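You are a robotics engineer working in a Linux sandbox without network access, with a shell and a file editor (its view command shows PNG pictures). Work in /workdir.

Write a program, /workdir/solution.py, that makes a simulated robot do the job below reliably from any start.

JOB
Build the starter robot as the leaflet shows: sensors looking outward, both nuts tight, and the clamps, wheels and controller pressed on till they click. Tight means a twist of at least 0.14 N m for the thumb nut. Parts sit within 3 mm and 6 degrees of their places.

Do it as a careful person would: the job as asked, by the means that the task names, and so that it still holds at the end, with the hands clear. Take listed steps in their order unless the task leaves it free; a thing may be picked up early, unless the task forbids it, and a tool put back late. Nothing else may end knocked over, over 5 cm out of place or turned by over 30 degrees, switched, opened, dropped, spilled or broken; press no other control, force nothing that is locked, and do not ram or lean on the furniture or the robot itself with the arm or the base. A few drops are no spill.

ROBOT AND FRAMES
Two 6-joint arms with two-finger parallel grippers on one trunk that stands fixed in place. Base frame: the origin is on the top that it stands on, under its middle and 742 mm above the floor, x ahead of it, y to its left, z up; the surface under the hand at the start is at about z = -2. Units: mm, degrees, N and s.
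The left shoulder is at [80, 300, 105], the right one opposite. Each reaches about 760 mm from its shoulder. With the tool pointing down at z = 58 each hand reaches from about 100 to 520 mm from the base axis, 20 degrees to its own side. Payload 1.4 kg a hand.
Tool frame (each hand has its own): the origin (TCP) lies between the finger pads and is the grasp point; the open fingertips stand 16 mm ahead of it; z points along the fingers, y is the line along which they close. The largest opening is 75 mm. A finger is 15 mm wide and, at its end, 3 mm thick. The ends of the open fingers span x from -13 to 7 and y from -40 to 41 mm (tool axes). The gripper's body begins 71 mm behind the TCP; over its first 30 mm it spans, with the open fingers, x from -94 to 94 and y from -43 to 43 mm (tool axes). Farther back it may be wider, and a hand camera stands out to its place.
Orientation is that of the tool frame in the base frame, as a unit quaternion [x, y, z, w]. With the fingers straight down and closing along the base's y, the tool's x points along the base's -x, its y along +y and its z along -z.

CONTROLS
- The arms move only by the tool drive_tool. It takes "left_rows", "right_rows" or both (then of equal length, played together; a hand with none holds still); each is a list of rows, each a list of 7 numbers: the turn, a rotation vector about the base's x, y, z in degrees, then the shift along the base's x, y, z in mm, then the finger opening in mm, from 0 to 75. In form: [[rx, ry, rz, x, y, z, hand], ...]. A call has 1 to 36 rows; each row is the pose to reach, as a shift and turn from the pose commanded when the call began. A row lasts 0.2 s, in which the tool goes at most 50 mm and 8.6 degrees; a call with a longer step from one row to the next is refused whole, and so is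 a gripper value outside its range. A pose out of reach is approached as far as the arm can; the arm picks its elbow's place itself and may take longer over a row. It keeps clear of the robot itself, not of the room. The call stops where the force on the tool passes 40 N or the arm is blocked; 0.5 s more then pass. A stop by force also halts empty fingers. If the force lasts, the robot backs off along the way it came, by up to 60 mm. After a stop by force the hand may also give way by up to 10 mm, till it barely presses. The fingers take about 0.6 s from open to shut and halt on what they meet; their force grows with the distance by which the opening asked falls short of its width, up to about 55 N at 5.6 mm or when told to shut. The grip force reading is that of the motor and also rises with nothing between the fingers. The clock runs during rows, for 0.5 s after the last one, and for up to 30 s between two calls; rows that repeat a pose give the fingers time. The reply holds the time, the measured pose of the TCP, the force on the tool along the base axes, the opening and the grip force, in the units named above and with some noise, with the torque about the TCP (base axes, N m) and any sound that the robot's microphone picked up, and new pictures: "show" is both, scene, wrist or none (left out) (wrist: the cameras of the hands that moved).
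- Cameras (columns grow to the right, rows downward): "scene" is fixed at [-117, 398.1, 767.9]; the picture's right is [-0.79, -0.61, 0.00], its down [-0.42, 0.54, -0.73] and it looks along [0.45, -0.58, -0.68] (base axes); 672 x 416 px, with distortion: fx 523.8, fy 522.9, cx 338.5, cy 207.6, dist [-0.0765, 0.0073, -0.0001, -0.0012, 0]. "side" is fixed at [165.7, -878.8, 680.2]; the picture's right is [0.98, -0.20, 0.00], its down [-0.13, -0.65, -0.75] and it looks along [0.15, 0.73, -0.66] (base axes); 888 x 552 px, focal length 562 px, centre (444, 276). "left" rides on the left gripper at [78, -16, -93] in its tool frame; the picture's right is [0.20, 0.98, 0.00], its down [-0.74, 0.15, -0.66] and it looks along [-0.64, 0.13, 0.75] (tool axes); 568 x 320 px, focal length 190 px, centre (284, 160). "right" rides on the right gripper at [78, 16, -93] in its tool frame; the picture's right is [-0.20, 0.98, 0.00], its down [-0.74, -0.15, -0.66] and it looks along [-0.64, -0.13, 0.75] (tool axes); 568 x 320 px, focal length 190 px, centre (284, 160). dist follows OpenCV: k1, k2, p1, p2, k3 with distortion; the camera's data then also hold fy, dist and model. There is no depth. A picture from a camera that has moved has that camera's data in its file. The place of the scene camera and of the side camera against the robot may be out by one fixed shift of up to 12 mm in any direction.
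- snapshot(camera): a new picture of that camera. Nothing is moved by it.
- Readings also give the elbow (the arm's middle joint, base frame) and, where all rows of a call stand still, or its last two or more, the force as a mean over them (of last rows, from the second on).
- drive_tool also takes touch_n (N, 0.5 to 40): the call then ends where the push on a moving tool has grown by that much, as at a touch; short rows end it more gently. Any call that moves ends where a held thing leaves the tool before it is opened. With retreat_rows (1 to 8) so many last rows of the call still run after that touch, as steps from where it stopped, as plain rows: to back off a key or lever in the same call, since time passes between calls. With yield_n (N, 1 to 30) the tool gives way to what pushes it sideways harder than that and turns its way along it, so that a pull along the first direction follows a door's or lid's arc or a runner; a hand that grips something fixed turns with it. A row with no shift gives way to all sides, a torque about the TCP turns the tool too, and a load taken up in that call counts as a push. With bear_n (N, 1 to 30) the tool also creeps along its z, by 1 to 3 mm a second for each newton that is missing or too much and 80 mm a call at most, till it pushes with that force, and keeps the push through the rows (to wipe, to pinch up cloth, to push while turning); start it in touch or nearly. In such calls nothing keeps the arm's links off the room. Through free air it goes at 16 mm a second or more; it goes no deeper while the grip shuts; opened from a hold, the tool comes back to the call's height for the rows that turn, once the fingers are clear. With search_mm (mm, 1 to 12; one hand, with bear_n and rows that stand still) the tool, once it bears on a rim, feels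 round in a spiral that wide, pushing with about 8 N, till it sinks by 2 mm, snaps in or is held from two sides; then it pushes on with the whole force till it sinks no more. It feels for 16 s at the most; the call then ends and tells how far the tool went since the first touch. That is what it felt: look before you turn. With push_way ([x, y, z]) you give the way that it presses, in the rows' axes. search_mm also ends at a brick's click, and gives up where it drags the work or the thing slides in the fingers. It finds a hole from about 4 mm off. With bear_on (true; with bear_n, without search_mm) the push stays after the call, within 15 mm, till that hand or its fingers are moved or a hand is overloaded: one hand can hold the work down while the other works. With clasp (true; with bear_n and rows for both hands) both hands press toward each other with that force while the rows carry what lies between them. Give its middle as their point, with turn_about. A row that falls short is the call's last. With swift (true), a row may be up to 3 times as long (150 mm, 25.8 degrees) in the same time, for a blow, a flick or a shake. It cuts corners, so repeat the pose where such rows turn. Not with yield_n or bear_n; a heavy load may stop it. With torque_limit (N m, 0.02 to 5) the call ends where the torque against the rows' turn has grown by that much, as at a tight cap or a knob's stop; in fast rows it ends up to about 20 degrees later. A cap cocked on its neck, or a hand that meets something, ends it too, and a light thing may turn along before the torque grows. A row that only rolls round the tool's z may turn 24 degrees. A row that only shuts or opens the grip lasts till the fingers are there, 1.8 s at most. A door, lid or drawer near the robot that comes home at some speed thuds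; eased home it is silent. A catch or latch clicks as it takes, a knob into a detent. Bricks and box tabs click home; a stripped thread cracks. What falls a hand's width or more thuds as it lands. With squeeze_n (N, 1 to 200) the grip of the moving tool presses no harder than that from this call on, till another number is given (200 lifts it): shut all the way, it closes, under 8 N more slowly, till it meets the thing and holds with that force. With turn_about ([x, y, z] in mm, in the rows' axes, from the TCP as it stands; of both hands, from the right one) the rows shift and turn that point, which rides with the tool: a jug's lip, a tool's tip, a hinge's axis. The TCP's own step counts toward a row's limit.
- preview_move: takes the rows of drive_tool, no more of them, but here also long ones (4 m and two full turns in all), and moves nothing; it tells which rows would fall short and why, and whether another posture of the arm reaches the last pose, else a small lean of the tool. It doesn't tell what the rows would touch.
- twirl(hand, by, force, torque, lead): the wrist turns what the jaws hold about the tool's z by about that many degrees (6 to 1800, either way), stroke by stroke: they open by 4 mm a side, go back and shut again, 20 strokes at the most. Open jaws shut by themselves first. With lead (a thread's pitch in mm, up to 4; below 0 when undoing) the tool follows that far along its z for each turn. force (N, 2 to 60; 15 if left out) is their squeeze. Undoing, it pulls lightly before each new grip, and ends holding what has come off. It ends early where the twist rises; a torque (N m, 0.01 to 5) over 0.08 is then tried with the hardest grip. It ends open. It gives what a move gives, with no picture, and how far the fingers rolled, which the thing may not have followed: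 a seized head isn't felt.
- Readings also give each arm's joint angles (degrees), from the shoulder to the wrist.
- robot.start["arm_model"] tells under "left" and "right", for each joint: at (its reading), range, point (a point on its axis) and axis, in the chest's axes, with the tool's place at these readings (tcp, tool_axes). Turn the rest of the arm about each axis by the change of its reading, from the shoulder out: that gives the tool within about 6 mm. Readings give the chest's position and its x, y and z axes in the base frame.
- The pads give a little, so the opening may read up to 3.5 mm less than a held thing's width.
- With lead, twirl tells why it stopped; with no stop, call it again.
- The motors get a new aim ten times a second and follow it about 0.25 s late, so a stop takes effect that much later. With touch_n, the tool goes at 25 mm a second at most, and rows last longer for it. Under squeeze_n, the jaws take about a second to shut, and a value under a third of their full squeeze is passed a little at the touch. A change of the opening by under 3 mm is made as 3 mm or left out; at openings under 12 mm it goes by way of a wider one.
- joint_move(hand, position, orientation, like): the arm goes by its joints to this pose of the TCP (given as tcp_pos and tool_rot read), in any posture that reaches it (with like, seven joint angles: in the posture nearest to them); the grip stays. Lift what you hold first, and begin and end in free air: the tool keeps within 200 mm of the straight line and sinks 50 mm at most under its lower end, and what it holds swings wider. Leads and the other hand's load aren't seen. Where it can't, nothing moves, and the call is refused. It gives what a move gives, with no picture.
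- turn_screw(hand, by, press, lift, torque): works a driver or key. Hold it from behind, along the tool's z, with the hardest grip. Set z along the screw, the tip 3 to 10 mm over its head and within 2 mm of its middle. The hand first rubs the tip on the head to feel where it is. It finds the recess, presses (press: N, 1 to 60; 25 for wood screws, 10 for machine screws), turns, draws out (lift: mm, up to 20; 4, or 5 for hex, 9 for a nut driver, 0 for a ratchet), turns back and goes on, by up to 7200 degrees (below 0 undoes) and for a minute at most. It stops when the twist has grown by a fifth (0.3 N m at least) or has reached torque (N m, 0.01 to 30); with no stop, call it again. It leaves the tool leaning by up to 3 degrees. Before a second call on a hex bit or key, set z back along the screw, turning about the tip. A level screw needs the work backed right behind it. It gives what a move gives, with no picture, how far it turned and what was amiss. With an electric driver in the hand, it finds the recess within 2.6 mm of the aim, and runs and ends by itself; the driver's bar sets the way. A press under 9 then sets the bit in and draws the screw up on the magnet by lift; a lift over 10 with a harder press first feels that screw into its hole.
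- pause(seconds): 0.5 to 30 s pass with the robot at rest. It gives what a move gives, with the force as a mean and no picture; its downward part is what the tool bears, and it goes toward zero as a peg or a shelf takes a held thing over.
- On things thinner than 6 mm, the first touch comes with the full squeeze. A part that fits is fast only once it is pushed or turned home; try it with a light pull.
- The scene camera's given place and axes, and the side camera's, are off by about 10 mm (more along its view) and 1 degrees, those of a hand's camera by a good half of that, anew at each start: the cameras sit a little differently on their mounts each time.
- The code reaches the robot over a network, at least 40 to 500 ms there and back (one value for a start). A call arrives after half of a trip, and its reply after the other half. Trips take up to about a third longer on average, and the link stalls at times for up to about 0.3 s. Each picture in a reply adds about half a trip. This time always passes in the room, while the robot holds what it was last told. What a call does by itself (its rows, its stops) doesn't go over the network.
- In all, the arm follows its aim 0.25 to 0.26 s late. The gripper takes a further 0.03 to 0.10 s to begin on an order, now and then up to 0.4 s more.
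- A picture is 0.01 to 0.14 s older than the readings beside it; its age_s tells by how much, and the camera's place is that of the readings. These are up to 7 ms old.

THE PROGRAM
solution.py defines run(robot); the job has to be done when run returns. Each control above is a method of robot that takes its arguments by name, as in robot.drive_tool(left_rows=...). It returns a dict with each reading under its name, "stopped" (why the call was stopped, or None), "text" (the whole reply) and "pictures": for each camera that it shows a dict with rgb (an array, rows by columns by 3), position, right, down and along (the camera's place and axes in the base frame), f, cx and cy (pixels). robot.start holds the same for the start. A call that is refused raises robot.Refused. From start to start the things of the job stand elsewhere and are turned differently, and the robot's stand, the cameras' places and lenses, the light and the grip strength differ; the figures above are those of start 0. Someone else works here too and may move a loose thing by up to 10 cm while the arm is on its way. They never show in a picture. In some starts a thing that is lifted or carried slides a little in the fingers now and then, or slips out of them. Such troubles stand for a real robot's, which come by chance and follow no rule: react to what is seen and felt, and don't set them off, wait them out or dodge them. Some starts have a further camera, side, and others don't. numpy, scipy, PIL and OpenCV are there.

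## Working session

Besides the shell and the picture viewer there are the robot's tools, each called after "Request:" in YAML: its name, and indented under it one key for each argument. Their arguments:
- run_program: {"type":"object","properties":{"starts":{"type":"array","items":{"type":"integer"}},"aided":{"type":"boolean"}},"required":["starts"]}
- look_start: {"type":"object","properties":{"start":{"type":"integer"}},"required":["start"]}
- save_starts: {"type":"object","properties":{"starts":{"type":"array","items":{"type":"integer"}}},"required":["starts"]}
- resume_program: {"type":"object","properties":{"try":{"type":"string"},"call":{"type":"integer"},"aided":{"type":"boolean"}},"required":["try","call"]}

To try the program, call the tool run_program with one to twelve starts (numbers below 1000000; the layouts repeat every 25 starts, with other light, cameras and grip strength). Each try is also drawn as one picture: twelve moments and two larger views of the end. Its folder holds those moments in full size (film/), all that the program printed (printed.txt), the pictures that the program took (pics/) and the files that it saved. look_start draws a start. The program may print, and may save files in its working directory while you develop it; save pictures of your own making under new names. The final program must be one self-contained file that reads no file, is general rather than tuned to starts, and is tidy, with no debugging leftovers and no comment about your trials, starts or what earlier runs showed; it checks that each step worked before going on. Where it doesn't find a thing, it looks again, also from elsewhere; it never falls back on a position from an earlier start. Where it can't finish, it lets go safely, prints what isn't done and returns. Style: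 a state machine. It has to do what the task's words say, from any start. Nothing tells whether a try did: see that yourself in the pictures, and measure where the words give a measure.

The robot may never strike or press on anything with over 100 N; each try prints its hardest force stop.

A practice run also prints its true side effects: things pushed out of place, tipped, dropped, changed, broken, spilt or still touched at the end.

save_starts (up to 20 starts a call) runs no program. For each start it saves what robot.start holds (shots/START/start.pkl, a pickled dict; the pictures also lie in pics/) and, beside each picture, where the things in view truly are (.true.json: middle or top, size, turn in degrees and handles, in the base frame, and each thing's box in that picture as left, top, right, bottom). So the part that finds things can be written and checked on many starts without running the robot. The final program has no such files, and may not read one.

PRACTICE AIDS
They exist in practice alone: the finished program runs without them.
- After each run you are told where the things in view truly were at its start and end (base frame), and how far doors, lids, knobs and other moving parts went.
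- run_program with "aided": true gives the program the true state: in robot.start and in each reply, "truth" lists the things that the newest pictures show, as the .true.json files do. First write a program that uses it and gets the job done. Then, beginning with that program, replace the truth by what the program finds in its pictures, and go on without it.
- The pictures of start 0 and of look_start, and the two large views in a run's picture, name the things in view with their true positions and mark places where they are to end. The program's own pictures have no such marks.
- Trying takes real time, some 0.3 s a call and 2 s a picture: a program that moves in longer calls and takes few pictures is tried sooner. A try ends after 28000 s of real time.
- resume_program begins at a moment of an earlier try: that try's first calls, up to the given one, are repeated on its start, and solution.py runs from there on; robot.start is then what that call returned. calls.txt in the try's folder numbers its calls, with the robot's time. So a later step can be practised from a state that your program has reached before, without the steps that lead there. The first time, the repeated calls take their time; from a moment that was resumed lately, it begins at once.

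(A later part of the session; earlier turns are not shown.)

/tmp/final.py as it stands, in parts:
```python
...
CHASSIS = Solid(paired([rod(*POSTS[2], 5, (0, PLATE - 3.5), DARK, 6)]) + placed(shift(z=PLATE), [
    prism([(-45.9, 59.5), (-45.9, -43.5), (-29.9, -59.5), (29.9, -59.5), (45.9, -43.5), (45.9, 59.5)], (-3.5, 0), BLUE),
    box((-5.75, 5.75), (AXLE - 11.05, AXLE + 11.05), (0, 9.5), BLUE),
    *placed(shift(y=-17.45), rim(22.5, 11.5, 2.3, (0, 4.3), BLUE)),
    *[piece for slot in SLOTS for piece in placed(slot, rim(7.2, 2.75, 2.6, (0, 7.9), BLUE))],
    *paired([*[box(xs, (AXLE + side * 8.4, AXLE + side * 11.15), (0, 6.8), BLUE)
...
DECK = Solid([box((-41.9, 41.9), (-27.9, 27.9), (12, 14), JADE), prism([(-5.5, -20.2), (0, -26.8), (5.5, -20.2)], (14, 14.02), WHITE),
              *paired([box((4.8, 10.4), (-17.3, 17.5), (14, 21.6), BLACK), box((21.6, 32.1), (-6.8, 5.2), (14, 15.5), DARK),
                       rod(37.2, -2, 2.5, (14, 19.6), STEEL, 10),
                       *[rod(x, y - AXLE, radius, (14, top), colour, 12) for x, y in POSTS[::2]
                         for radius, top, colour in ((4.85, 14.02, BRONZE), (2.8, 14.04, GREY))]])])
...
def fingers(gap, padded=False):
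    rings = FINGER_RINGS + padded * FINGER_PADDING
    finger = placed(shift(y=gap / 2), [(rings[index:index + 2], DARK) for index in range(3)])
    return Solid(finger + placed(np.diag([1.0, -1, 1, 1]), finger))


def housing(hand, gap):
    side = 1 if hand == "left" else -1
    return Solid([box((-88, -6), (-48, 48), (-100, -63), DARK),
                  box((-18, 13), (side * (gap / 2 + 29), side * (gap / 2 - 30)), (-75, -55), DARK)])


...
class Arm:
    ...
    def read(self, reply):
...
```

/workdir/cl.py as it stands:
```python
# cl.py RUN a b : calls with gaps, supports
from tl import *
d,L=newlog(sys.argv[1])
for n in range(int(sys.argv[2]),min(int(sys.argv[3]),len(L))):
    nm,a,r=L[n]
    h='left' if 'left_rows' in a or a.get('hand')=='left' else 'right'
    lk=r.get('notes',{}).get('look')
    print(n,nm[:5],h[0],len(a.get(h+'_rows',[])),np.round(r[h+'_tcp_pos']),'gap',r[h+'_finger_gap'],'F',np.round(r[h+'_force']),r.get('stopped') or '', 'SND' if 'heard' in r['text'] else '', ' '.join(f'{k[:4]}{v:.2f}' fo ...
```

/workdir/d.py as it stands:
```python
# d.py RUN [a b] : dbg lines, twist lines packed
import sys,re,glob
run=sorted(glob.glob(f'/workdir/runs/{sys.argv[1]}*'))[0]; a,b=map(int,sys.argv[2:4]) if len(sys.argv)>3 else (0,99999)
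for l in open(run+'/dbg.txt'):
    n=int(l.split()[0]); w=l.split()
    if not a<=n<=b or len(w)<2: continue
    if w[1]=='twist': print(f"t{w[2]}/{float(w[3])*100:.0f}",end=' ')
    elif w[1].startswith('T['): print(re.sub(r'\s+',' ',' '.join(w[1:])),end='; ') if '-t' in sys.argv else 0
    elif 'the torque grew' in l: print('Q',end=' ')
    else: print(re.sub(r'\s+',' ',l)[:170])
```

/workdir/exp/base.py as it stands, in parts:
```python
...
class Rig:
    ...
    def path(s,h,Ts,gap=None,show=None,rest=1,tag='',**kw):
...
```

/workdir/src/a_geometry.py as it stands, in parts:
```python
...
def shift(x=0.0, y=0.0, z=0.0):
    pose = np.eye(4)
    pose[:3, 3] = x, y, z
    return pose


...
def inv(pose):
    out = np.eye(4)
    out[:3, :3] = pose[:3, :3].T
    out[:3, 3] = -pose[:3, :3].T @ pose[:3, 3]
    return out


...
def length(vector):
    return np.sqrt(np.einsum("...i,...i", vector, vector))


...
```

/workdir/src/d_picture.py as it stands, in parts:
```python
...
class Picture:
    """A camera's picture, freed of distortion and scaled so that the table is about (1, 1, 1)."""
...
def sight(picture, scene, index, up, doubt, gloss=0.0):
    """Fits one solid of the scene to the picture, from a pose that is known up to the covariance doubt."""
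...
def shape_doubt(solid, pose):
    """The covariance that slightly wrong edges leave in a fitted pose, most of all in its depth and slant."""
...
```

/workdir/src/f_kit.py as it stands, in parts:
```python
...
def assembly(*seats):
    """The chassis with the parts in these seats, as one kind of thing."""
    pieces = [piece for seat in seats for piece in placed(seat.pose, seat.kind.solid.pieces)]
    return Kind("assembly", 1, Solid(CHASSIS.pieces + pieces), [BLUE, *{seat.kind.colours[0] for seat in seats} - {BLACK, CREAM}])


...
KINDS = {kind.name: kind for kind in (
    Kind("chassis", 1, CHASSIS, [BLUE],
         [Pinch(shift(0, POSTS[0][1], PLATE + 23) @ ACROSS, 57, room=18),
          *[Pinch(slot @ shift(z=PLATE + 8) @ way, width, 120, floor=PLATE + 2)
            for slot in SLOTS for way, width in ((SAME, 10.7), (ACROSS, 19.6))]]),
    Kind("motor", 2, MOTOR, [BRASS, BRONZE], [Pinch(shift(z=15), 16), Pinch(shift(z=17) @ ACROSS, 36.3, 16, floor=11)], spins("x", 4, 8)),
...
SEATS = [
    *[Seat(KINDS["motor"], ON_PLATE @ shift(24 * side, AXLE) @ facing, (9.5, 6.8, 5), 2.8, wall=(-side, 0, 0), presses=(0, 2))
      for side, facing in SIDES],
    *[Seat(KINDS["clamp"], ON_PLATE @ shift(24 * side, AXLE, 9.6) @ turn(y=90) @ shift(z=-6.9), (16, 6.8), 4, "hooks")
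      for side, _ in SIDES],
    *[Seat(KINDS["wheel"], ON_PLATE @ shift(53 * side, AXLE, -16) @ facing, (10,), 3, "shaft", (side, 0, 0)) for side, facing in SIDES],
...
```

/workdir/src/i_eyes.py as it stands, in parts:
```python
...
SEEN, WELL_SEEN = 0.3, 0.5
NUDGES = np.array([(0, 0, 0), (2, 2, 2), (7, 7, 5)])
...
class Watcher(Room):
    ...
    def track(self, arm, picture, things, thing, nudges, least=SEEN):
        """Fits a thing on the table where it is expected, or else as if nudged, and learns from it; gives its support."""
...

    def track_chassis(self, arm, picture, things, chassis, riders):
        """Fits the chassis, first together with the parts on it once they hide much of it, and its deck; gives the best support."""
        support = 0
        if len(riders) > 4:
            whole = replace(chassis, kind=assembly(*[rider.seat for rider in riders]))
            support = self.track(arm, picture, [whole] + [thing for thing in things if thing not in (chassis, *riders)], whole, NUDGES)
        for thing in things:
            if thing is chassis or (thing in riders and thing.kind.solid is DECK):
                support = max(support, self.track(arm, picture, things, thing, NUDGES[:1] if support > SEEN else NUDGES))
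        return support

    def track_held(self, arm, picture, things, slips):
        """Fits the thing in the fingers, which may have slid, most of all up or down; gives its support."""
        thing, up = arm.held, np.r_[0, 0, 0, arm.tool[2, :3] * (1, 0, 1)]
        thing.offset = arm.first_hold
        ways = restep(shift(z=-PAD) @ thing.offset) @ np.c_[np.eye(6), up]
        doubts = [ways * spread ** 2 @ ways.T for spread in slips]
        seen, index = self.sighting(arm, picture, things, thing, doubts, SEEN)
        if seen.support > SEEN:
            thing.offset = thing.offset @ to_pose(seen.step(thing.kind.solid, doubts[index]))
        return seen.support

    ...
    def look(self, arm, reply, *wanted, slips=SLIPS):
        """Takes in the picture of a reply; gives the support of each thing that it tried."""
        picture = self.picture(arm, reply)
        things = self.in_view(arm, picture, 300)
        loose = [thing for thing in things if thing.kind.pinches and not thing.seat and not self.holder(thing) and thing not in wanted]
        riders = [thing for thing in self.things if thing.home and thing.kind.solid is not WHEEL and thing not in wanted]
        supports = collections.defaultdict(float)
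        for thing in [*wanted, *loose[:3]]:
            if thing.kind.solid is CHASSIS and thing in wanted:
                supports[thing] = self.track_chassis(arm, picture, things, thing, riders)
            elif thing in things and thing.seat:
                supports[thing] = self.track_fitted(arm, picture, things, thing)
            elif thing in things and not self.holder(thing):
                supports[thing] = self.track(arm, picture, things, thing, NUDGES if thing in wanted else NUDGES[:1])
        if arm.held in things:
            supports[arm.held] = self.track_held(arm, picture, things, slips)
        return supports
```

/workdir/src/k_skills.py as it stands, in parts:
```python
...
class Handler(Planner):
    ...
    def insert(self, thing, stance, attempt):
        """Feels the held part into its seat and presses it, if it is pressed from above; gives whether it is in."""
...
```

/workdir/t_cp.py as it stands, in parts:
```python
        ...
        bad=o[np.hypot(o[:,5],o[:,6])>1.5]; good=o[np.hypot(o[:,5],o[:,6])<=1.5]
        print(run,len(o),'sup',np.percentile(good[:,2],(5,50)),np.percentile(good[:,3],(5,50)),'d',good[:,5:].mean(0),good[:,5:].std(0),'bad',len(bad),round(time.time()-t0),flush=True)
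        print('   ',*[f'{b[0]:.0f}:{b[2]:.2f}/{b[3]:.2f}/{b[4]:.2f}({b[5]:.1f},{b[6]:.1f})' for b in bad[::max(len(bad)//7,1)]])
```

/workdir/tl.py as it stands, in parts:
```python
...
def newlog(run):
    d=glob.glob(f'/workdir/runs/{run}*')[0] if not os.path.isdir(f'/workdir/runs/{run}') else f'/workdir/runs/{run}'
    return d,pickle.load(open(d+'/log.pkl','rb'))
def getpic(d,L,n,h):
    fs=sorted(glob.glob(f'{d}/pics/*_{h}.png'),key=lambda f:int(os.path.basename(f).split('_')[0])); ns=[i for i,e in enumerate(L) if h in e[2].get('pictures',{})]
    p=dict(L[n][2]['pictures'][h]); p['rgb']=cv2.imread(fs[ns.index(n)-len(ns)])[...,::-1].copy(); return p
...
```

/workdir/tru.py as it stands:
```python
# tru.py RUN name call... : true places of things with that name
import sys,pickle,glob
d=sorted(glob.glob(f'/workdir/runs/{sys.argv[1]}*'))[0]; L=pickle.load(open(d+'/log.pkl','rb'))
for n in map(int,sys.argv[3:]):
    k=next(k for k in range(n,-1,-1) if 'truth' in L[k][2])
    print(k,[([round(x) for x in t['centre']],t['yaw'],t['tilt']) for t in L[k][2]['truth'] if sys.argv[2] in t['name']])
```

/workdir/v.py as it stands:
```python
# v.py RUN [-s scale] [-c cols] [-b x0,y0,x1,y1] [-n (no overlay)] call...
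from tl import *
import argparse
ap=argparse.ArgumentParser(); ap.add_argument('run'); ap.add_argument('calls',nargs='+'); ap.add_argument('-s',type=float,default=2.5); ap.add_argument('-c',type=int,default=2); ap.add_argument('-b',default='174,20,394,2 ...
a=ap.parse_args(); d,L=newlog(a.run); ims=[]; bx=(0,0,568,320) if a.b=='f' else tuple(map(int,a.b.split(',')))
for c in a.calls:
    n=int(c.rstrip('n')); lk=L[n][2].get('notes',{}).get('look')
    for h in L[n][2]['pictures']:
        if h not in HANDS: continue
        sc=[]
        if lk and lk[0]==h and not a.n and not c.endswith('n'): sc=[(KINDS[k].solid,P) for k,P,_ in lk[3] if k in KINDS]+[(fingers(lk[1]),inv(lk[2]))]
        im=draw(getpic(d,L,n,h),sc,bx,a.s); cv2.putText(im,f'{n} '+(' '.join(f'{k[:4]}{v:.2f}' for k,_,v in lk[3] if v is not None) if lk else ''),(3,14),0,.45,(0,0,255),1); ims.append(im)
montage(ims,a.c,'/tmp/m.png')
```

View /tmp/m.png

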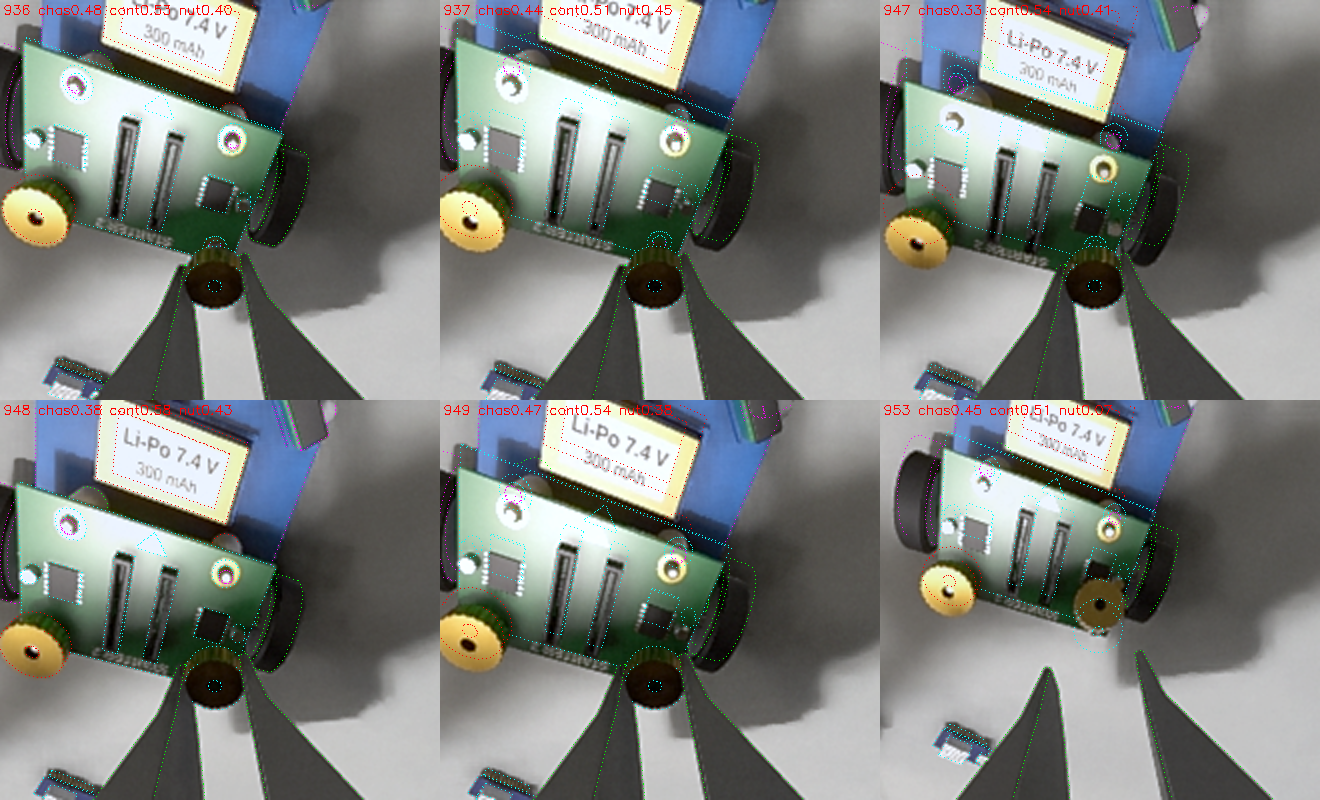

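```bash
cd /workdir && cat > t_a.py <<'E'
from tl import *
d,L=newlog(sys.argv[1])
for n in map(int,sys.argv[2:]):
        lk=L[n][2]['notes']['look']
        C,s0=[(P,s) for k,P,s in lk[3] if k=='chassis'][0]; seats=[]; rest=[]
        for k,P,_ in lk[3]:
            se=[s for s in SEATS if s.kind.name==k and np.allclose(C@s.pose,P,atol=1e-3)]
            if se and k!='wheel': seats+=se
            elif k!='chassis' and length(P[:3,3])<300 and P[2,3]>30: rest.append((KINDS[k].solid,P))
        pic=Picture(getpic(d,L,n,lk[0])); rest+=[(fingers(lk[1]),inv(lk[2])),(housing(lk[0],lk[1]),inv(lk[2]))]
        print(n)
        for name in ('whole','chassis','deck','battery'):
            row=[]
            for y in np.arange(-6,16,1.5):
                P=C@shift(y=y)
                if name=='whole': sc,i=[(assembly(*seats).solid,P)],0
                else: sc=[(CHASSIS,P)]+[(s.kind.solid,P@s.pose) for s in seats]; i=(['chassis']+[s.kind.name for s in seats]).index(name)
                s=sight(pic,sc+rest,i,C[:3,2],np.diag([.02,.02,.1,.1,.1,.2])+shape_doubt(*sc[i]),.6); row.append(f'{s.support*100:2.0f}/{s.weakest*100:2.0f}')
            print(f'{name:8}',*row)
E
python3 t_a.py 060_start101 936 937 947 949; sed -n 1,47p src/d_picture.py
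```

```text
936
whole    13/ 6 14/ 5 14/ 2 25/20 25/19 26/19 25/18 15/ 4 14/ 5 11/ 2 10/ 3 10/ 3 10/ 3  9/ 3  8/ 3
chassis  35/18 43/32 41/14 40/ 8 48/24 44/14 42/18 34/ 5 30/ 3 29/ 5 25/ 1 23/ 2 28/12 24/ 3 23/ 3
deck     12/ 7 12/ 6 11/ 2 23/21 23/21 23/21 22/20 14/ 5 11/ 2 10/ 2 10/ 2  9/ 2  9/ 3  9/ 3  9/ 2
battery  20/ 0 22/ 2 23/ 1 24/ 1 35/22 34/22 30/17 24/14 22/12 12/ 4 13/ 5 14/ 7  9/ 3  7/ 1  6/ 2
937
whole    11/ 4 12/ 5 12/ 5 13/ 6 14/ 6 17/ 7 24/19 25/18 24/18 24/17 15/ 5 12/ 2 11/ 2 11/ 3 10/ 3
chassis  24/ 6 25/ 5 28/ 8 36/20 44/27 40/12 41/13 47/25 44/19 40/16 32/ 6 30/ 6 27/ 4 24/ 1 24/ 7
deck      9/ 3  9/ 3 12/ 7 12/ 7 11/ 5 14/ 8 23/21 22/19 22/20 22/19 13/ 4 11/ 2 10/ 2 10/ 2 10/ 3
battery  18/ 1 18/ 1 19/ 1 21/ 0 23/ 2 24/ 1 26/ 1 34/17 35/19 27/16 26/14 23/12 14/ 5 14/ 6 13/ 6
947
whole     8/ 2  9/ 3  9/ 3 10/ 3 12/ 5 12/ 5 12/ 5 13/ 5 14/ 6 16/ 6 28/22 29/23 29/23 30/24 16/ 7
chassis  24/ 6 26/ 5 28/ 3 32/ 4 34/ 9 34/ 6 34/ 5 45/37 47/39 40/11 43/19 47/32 43/21 39/16 36/ 6
deck      7/ 2  7/ 2  8/ 3  8/ 3  9/ 4  9/ 4 11/ 8 12/ 9 11/ 6 14/10 23/20 23/20 23/21 23/21 15/ 7
battery   4/ 0  8/ 1 10/ 1 12/ 3 13/ 2 13/ 1 14/ 1 14/ 2 16/ 4 17/ 3 17/ 5 33/28 34/28 27/20 21/13
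949
whole    11/ 4 12/ 5 12/ 4 13/ 5 14/ 6 13/ 4 23/18 28/23 29/24 29/24 16/ 6 14/ 5 11/ 3 10/ 3 10/ 4
chassis  32/ 9 31/ 6 33/ 6 34/13 42/31 42/27 38/ 9 47/34 41/20 40/19 31/ 5 26/ 3 25/ 5 17/ 2 24/ 4
deck      8/ 2  9/ 4 11/ 7 12/ 7 12/ 7 12/ 5 21/19 23/21 24/22 24/22 16/ 7 12/ 3 11/ 3 11/ 4  9/ 3
battery  13/ 2 16/ 1 17/ 1 17/ 1 18/ 2 19/ 3 19/ 4 38/32 40/33 34/26 20/10 20/10 13/ 3 12/ 4 14/ 7
# ------------------------------------------------------------------ matching solids with a picture

OPPONENT = np.array([[1 / 3, 1 / 3, 1 / 3], [1, -1, 0], [0.5, 0.5, -1]], np.float32)


def tones(colours):
    """Log brightness, red against green and yellow against blue."""
    return np.log(colours + 0.06) @ OPPONENT.T


class Picture:
    """A camera's picture, freed of distortion and scaled so that the table is about (1, 1, 1)."""

    def __init__(self, data):
        some = data["rgb"][::3, ::3].reshape(-1, 3).astype(float)
        pale = some[np.argsort(2 * some.min(1) - some.max(1))[len(some) * 3 // 5:]]
        white = np.maximum(np.median(pale, 0), 20)
        self.rgb = (data["rgb"] / white).astype(np.float32)
        self.f, self.centre = data["f"], np.array([data["cx"], data["cy"]]) - 0.5
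        if "dist" in data:
            lens = np.array([[self.f, 0, self.centre[0]], [0, self.f, self.centre[1]], [0, 0, 1]])
            self.rgb = cv2.undistort(self.rgb, lens, np.array(data["dist"], float))
        self.size = np.array(self.rgb.shape[1::-1])

    def project(self, points):
        return points[..., :2] / np.maximum(points[..., 2:], 1e-3) * self.f + self.centre

    def rays(self, pixels):
        return np.c_[(pixels - self.centre) / self.f, np.ones(len(pixels))]

    def holds(self, pixels, margin=2):
        return ((pixels > margin) & (pixels < self.size - 1 - margin)).all(-1)

    def sample(self, pixels):
        return cv2.remap(self.rgb, pixels.astype(np.float32), None, cv2.INTER_CUBIC, borderMode=cv2.BORDER_REPLICATE)


def render(scene, rays, up):
    """What the rays meet among (solid, pose) pairs: its index or -1, its depth and its shaded colour."""
    nearest, owner, colour = np.full(len(rays), 1e-4), np.full(len(rays), -1), np.ones((len(rays), 3))
    for index, (solid, pose) in enumerate(scene):
        nearness, faces = solid.cast(pose, rays)
        hit = np.flatnonzero(nearness > nearest)
        light = 0.62 + solid.normals[faces[hit]] @ (pose[:3, :3].T @ (0.28 * up - (0, 0, 0.13)))
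        nearest[hit], owner[hit], colour[hit] = nearness[hit], index, solid.colours[faces[hit]] * light[:, None]
    return owner, 1 / nearest, colour
```

```bash
cd /workdir && sed -i 's/np.percentile(good\[:,3\],(5,50))/np.percentile(good[:,3],(0,2,5,50))/' t_cp.py && (python3 t_cp.py '060_start10[1-5]' > /tmp/a.txt 2>&1 &  python3 t_cp.py '060_start10[68]' '060_start11*' > /tmp/b.txt 2>&1; wait); cat /tmp/a.txt /tmp/b.txt | cut -c1-260| tail -30
```

```text
060_start101 83 sup [0.45 0.53] [0.11 0.25 0.41 0.51] d [-0.06  0.17 -0.01] [0.21 0.33 0.11] bad 4 17
    492:0.41/0.45/0.44(0.7,-2.2) 939:0.46/0.13/0.25(0.1,5.2) 942:0.35/0.12/0.12(0.7,3.0) 975:0.53/0.52/0.52(-0.7,1.3)
060_start102 97 sup [0.43 0.55] [0.36 0.4  0.44 0.55] d [ 0.07  0.09 -0.06] [0.43 0.33 0.12] bad 1 21
    1098:0.25/0.33/0.35(2.2,0.7)
060_start103 89 sup [0.43 0.54] [0.37 0.39 0.41 0.54] d [-0.04  0.18 -0.03] [0.19 0.28 0.1 ] bad 2 21
    309:0.38/0.41/0.40(0.1,1.6) 366:0.38/0.41/0.41(0.8,1.4)
060_start104 75 sup [0.41 0.5 ] [0.36 0.37 0.4  0.48] d [ 0.12  0.05 -0.01] [0.36 0.28 0.16] bad 3 19
    375:0.45/0.45/0.45(1.5,-0.3) 378:0.58/0.55/0.56(1.8,-0.5) 867:0.33/0.49/0.48(0.8,2.4)
060_start105 77 sup [0.44 0.55] [0.42 0.42 0.43 0.53] d [0.02 0.11 0.02] [0.27 0.28 0.13] bad 0 17
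   
060_start106 83 sup [0.43 0.49] [0.37 0.39 0.4  0.5 ] d [-0.08  0.01 -0.07] [0.24 0.24 0.19] bad 0 19
   
060_start108 85 sup [0.41 0.52] [0.32 0.35 0.37 0.51] d [-0.02  0.11 -0.01] [0.24 0.24 0.2 ] bad 0 24
   
060_start110 86 sup [0.45 0.57] [0.34 0.35 0.37 0.53] d [-0.01  0.07  0.04] [0.18 0.27 0.19] bad 4 21
    363:0.58/0.58/0.57(-2.3,0.0) 456:0.24/0.33/0.34(1.2,-1.3) 594:0.48/0.53/0.53(1.1,1.8) 1131:0.51/0.53/0.53(0.5,2.2)
060_start111 82 sup [0.43 0.5 ] [0.34 0.35 0.43 0.51] d [-0.09  0.01  0.  ] [0.26 0.25 0.16] bad 3 16
    654:0.52/0.55/0.55(-2.1,1.2) 1068:0.45/0.50/0.50(-1.2,2.5) 1074:0.45/0.46/0.46(-1.9,1.9)
060_start112 80 sup [0.47 0.58] [0.41 0.43 0.45 0.55] d [-0.01  0.09  0.02] [0.15 0.24 0.12] bad 0 17
   
```

```bash
cd /workdir && python3 - <<'E'
import sys; sys.path.insert(0,'/workdir'); from ed import *
cut('src/i_eyes.py','    def track_chassis(','    def track_held(','''    def track_assembly(self, arm, picture, things, chassis, riders):
        """Fits the chassis together with the parts on it, and then its uppermost board alone; gives the support."""
        whole = replace(chassis, kind=assembly(*[rider.seat for rider in riders]))
        others = [thing for thing in things if thing not in (chassis, *riders)]
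        support = 1.5 * self.track(arm, picture, [whole, *others], whole, NUDGES, SEEN / 1.5)
        board = next((rider for rider in riders if rider.kind.solid is DECK), chassis)
        if support > SEEN and board in things:
            self.track(arm, picture, things, board, NUDGES[:1])
        return support

''')
sub('src/i_eyes.py',"""            if thing.kind.solid is CHASSIS and thing in wanted:
                supports[thing] = self.track_chassis(""","""            if thing.kind.solid is CHASSIS and len(riders) > 4:
                supports[thing] = self.track_assembly(""")
E
grep -H " fitted " runs/0[56][0-9]_start*/dbg.txt | awk '$6<0.3' | cut -c6-140 | head -30; grep -H " fitted " runs/0[56][0-9]_start*/dbg.txt | wc -l;  grep -h " fitted " runs/0[56][0-9]_start*/dbg.txt | awk '{n[$3]++; s[$3]+=$6; if(!($3 in m)||$6<m[$3])m[$3]=$6} END{for(k in n)print k,n[k],s[k]/n[k],m[k]}'
```

```text
052_start61/dbg.txt:1221  fitted controller True 0.0 0.23 T[298, -36, 19]-16/0 -
052_start67/dbg.txt:255  fitted wheel True 5.7 0.28 T[254, 114, 24]128/0 [-1 -1 -1]/90
055_start77/dbg.txt:467  fitted sensor False 4.8 0.2 T[273, -163, 54]133/11 [0 1 9]/5
055_start77/dbg.txt:516  fitted sensor False 0.0 0.02 T[230, -203, 29]122/5 [0 1 4]/7
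055_start80/dbg.txt:1027  fitted controller True 0.0 0.22 T[321, -132, 22]177/0 -
057_start89/dbg.txt:990  fitted nut False 4.7 0.24 T[313, -205, 21]-173/0 -
057_start96/dbg.txt:989  fitted nut False 5.3 0.17 T[264, 13, 18]-175/0 -
060_start101/dbg.txt:953  fitted nut False 4.7 0.07 T[239, -114, 22]171/0 -
971
battery 43 0.836047 0.7
spacer 174 0.602989 0.31
nut 81 0.543827 0.07
wheel 172 0.641802 0.28
motor 103 0.537476 0.36
deck 43 0.502791 0.35
sensor 139 0.592086 0.02
controller 37 0.484324 0.22
clamp 179 0.665698 0.46
```

```bash
cd /workdir && python3 d.py 060_start109 50 312 | cut -c1-150 | grep -v "wiggled" | head -70; python3 d.py 060_start107 | cut -c1-200 | head -12
```

```text
61 picked -1.0 [ 0. -0.5 -0. 0.1 -0. -1.3] 
66 set -1.4 
68 release 10.0 -0.4 
70 plan motor 42 left [276.5 74.7] [335. 25.] [0, 0] 
79 picked -0.8 [-0. -0.2 0.1 0.1 -0.1 -1.3] 
84 set 0.6 
86 release 10.0 -0.4 
88 plan motor 26 right [339.6 29.3] [513.5 -18.2] [-23, -23] 
101 picked -1.0 [-0. 0. -0. -0.3 0.1 -0.8] 
105 above [-0.1 0.1 -0.1 1. -0.2 8.4] T[491, -52, 23]7/0 [0 0 9]/90 
106 in [ 0.1 -0.1 -0.1 0.7 -0. 3.2] [1.9 0.8 0.6] T[491, -52, 23]7/0 [0 0 3]/90 
107 in [ 0.4 -0.6 0. 0.9 0.2 2.7] [2. 2. 0.6] T[491, -52, 23]7/0 [0 0 3]/89 
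109 pushed [ 0. 0.4 -0.1 0.6 -0.1 -0.6] 15 T[488, -54, 23]7/0 [ 0 0 -1]/90 
111 release 2.0 0.1 
112 fitted motor True 0.2 0.57 T[488, -54, 23]7/0 [ 0 0 -1]/90 
112 TROUBLE Unhandy('no hand can take the motor') [('choose', 2937), ('choose', 2668), ('plan', 2090)] 
112 drag motor [672.2 45.2 7.4] 0 31.27488880155454 [ 0.6 -0.3 -0.7] 16 
120 dragged 15.6 [-79.9 29.1 0. ] [-78. 29. -1.5] 
125 plan motor 38 left [595. 71.9] [285. 75.] [-34, -34] 
137 picked -1.0 [ 0. -0.8 -0. -1.7 -0.1 0.3] 
142 set -0.4 
144 release 10.0 0.4 
146 plan motor 18 right [285.5 66.3] [461.1 -26.1] [-11, -11] 
157 picked -0.8 [-0. -0.4 0.1 -0.4 -0.1 -1.8] 
165 above [ 0. 0.3 -0.1 -2. -0.3 9.9] T[488, -54, 23]7/0 [-3 0 10]/90 
166 in [ 0.2 0. -0.2 -1.1 0.5 4.2] [-0.5 -1.6 -1.4] T[488, -54, 23]7/0 [-1 1 4]/90 
167 in [ 0.3 -0.2 0.6 1. 0.1 4.1] [-0.5 -0.7 -0.4] T[488, -54, 23]6/0 [0 0 4]/90 
169 pushed [ 0. 0. 0.6 0.4 0.2 -0. ] 15 T[488, -54, 23]6/0 [0 0 0]/90 
171 release 2.0 0.2 
172 fitted motor True 0.9 0.6 T[488, -55, 23]4/0 [0 0 0]/90 
172 plan clamp 32 left [564.5 101.7] [305.1 45.1] [-45, 22] 
184 picked -1.0 [-0. 0.3 -0. 2.1 0.2 3. ] 
189 set -1.7 
191 release 10.0 0.4 
193 plan clamp 6 right [306.6 47. ] [456.5 -25.9] [11, 11] 
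206 picked -0.7 [ 0.1 0.8 0.1 -0.7 -0.3 2. ] 
210 above [ 0. 0.3 0.3 -0.2 -0.6 16.6] T[488, -55, 23]4/0 [ 0 0 18]/1 
211 in [-0. 0.2 -0. 0.8 -0.3 10.9] [ 0.7 0.8 -0.4] T[488, -55, 23]4/0 [ 1 1 12]/1 
212 in [ 0. 0. 0.1 1.2 -0.3 6.9] [-0.2 -0.9 0.2] T[488, -55, 23]4/0 [2 1 8]/1 
213 in [ 0. 0.1 0.4 0.5 -0.3 3.1] [1.4 0.1 1.3] T[488, -54, 23]3/0 [0 0 4]/1 
214 in [ 0. 0.1 0.2 0.4 -0.5 2.7] [ 0.3 -0.4 1.9] T[489, -54, 23]3/0 [-1 0 4]/1 
216 release 5.199999999999999 0.2 
217 fitted clamp False 2.5 0.73 T[489, -54, 23]3/0 [-1 0 1]/0 
226 pressed 31 [-2. 0. 3.9] T[489, -54, 23]3/0 [-2 0 2]/7 
228 pressed 34 [-2.1 0. 3.4] T[489, -54, 23]3/0 [-2 0 1]/8 
230 pressed 34 [-2.3 0. 3.1] T[489, -54, 23]3/0 [-2 0 1]/8 
231 fitted clamp False 2.0 0.61 T[489, -54, 23]3/0 [-1 0 1]/0 
231 TROUBLE Trouble('the clamp is not fast') [('fasten', 2758)] 
244 pressed 32 [-2. 0.3 4. ] T[489, -54, 23]3/0 [-1 0 2]/7 
246 pressed 34 [-2.5 0.3 3.1] T[489, -54, 23]3/0 [-2 0 1]/9 
248 pressed 32 [-2.6 0.3 3.2] T[489, -54, 23]3/0 [-2 0 1]/9 
249 fitted clamp False 2.1 0.6 T[489, -54, 23]3/0 [-1 0 1]/0 
249 TROUBLE Trouble('the clamp is not fast') [('fasten', 2758)] 
259 pressed 32 [-0.8 -0.2 4.1] T[489, -54, 23]3/0 [-1 0 2]/6 
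261 pressed 34 [-0.8 0.2 3.8] T[489, -54, 23]3/0 [-1 0 2]/7 
263 pressed 34 [-1.1 0.2 3.6] T[489, -54, 23]3/0 [-1 0 2]/8 
264 fitted clamp False 1.8 0.61 T[489, -54, 23]3/0 [0 0 1]/0 
264 TROUBLE Trouble('the clamp is not fast') [('fasten', 2758)] 
266 TROUBLE Awkward('no hand gets at the clamp') [('take_out', 2763), ('stance_at', 2022)] 
266 slide left [ 0. 0. 15. -15. 105. 0.] 34 8 22 28 
277 release 10.0 0.1 
279 TROUBLE Awkward('no hand gets at the clamp') [('take_out', 2763), ('stance_at', 2022)] 
281 slide left [ 0. 0. 15. -15. -15. 0.] 8 8 10 16 
292 release 10.0 -0.1 
294 TROUBLE Awkward('no hand gets at the clamp') [('take_out', 2763), ('stance_at', 2022)] 
296 slide left [ 0. 0. -15. -15. -15. 0.] 7 6 12 20 
306 release 10.0 -0.1 
308 TROUBLE Awkward('no hand gets at the clamp') [('take_out', 2763), ('stance_at', 2022)] 
310 TROUBLE Awkward('no hand gets at the clamp') [('take_out', 2763), ('stance_at', 2022)] 
310 TROUBLE Awkward('no hand gets at the clamp') [('take_out', 2763), ('stance_at', 2022)] 
7 leaflet [543.2 115.2] -9 269 
13 leaflet [539.2 115.7] -7 324 
14 leaflet [543.8 119.1] -8 332 
42 leaflet [535. 112.] -6 884 
42 plan motor 30 right [ 489.8 -199. ] [235. -50.] [-11, -11] 
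42 TROUBLE Trouble('the left arm cannot get out of the way') [('take', 2692), ('pick', 2137), ('straddle', 2128), ('travel', 1143)] 
42 plan motor 35 right [ 618.8 -193. ] [ 260. -125.] [-23, -23] 
42 TROUBLE Trouble('the left arm cannot get out of the way') [('take', 2692), ('pick', 2137), ('straddle', 2128), ('travel', 1143)] 
42 plan motor 38 right [ 489.8 -199. ] [235. -50.] [-11, -11] 
42 TROUBLE Trouble('the left arm cannot get out of the way') [('take', 2692), ('pick', 2137), ('straddle', 2128), ('travel', 1143)] 
42 plan motor 49 right [ 618.8 -193. ] [ 260. -125.] [-23, -23] 
42 TROUBLE Trouble('the left arm cannot get out of the way') [('take', 2692), ('pick', 2137), ('straddle', 2128), ('travel', 1143)] 
```

```bash
cd /workdir && python3 - <<'E'
import glob,re,numpy as np
R=[]
for f in sorted(glob.glob('runs/0[456][0-9]_start*/dbg.txt')):
    ls=open(f).read().split('\n'); kind=None; snap=False; k=0
    for l in ls:
        if ' fitted ' in l: kind=l.split()[2]; k=0
        if 'snap' in l: snap=True
        if ' pressed ' in l:
            m=re.findall(r'\[(.*?)\]',l)
            if kind=='clamp' and m: R.append((f[5:-8],l.split()[0],k,snap,np.array(m[0].split(),float) if ',' not in m[0] else None,l.split('/')[-1]))
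            k+=1
        if 'snap' not in l: snap=False
R=[r for r in R if r[4] is not None]
ok=np.array([r[4] for r in R if r[3]]); print(len(ok),ok.mean(0),ok.std(0),np.abs(ok).max(0),np.sort(np.abs(ok[:,0]))[-10:])
for r in R:
    if not r[3] or r[2]: print(*r)
E
python3 cl.py 060_start109 218 231 | cut -c1-150; python3 v.py 060_start109 -s 3 -c 3 -b 214,60,354,200 217 226 231; python3 tru.py 060_start109 motor 172 217 226 231 264
```

```text
168 [0.21845238 0.14702381 2.18452381] [1.39470256 1.31501972 0.363185  ] [4.4 3.8 3.7] [2.6 2.7 2.7 2.8 2.8 2.9 3.3 3.3 3.8 4.4]
043_start14 150 0 False [2.4 0.2 2.3] 0
043_start14 217 0 False [ 2.3 -0.2  1.8] 0
043_start2 260 0 False [1.7 2.5 3.8] 7
043_start2 262 1 False [1.8 2.6 3.6] 7
043_start2 264 2 False [1.9 2.7 3.5] 6
043_start2 274 0 False [-1.4  0.6  3.9] 7
043_start2 276 1 False [-1.4  0.7  3.7] 7
043_start2 278 2 False [-1.5  0.6  3.6] 7
043_start2 290 0 False [0.6 0.4 4. ] 7
043_start2 292 1 False [0.7 0.1 3.7] 6
043_start2 294 2 False [0.5 0.2 3.8] 6
046_start27 153 0 False [1.1 2.4 3.4] 1
046_start27 155 1 True [1.5 2.3 1.9] 0
060_start109 226 0 False [-2.   0.   3.9] 7
060_start109 228 1 False [-2.1  0.   3.4] 8
060_start109 230 2 False [-2.3  0.   3.1] 8
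060_start109 244 0 False [-2.   0.3  4. ] 7
060_start109 246 1 False [-2.5  0.3  3.1] 9
060_start109 248 2 False [-2.6  0.3  3.2] 9
060_start109 259 0 False [-0.8 -0.2  4.1] 6
060_start109 261 1 False [-0.8  0.2  3.8] 7
060_start109 263 2 False [-1.1  0.2  3.6] 8
218 drive r 36 [456. -25.  97.] gap 0.0 F [-0. -0. -1.]   
219 drive r 1 [456. -25.  97.] gap 0.0 F [-0. -0. -0.]   whee0.00 chas0.52 sens0.61 sens0.55
220 drive r 3 [459. -22.  79.] gap 0.0 F [1. 1. 1.]   whee0.00 chas0.52 sens0.62 sens0.54
221 drive r 4 [456. -24.  68.] gap 0.0 F [-2. -3. -2.]   
222 drive r 4 [460. -24.  61.] gap 0.0 F [-0.  0.  1.]   whee0.00 chas0.51 sens0.62 sens0.51
223 drive r 5 [464. -28.  49.] gap 0.0 F [-0. -0. -0.]   
224 drive r 1 [463. -28.  48.] gap 0.0 F [ 0.  0. -1.]   
225 drive r 15 [456. -29.  38.] gap 0.0 F [-1. -2. 23.]   
226 drive r 13 [461. -28.  45.] gap 0.0 F [1. 2. 2.]   whee0.00 chas0.51 sens0.63 sens0.54
227 drive r 18 [454. -29.  32.] gap 0.0 F [-1.  1. 28.]   
228 drive r 17 [460. -27.  45.] gap 0.0 F [1. 2. 4.]   whee0.00 chas0.53 sens0.61 sens0.52
229 drive r 19 [454. -29.  32.] gap 0.0 F [ 2.  1. 31.]   
230 drive r 19 [460. -27.  44.] gap 0.0 F [-1.  0.  4.]   whee0.00 chas0.50 sens0.62 sens0.53
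172 [([455, -30, 19], 113.0, 90), ([518, -25, 18], -176.0, 90), ([564, 98, 5], 129.0, 90), ([689, -11, 5], -4.0, 90)]
217 [([456, -29, 19], -94.0, 90), ([518, -25, 18], -178.0, 90), ([463, -28, 21], -175.0, 0), ([689, -11, 5], -4.0, 90)]
226 [([455, -29, 18], 156.0, 90), ([518, -25, 18], -179.0, 90), ([462, -28, 22], -175.0, 7), ([689, -11, 5], -4.0, 90)]
231 [([456, -29, 18], -127.0, 90), ([518, -25, 18], 177.0, 90), ([463, -28, 21], -176.0, 0), ([689, -11, 5], -4.0, 90)]
264 [([456, -29, 18], 165.0, 90), ([519, -25, 18], 159.0, 90), ([464, -28, 21], -177.0, 0), ([689, -11, 5], -4.0, 90)]
```

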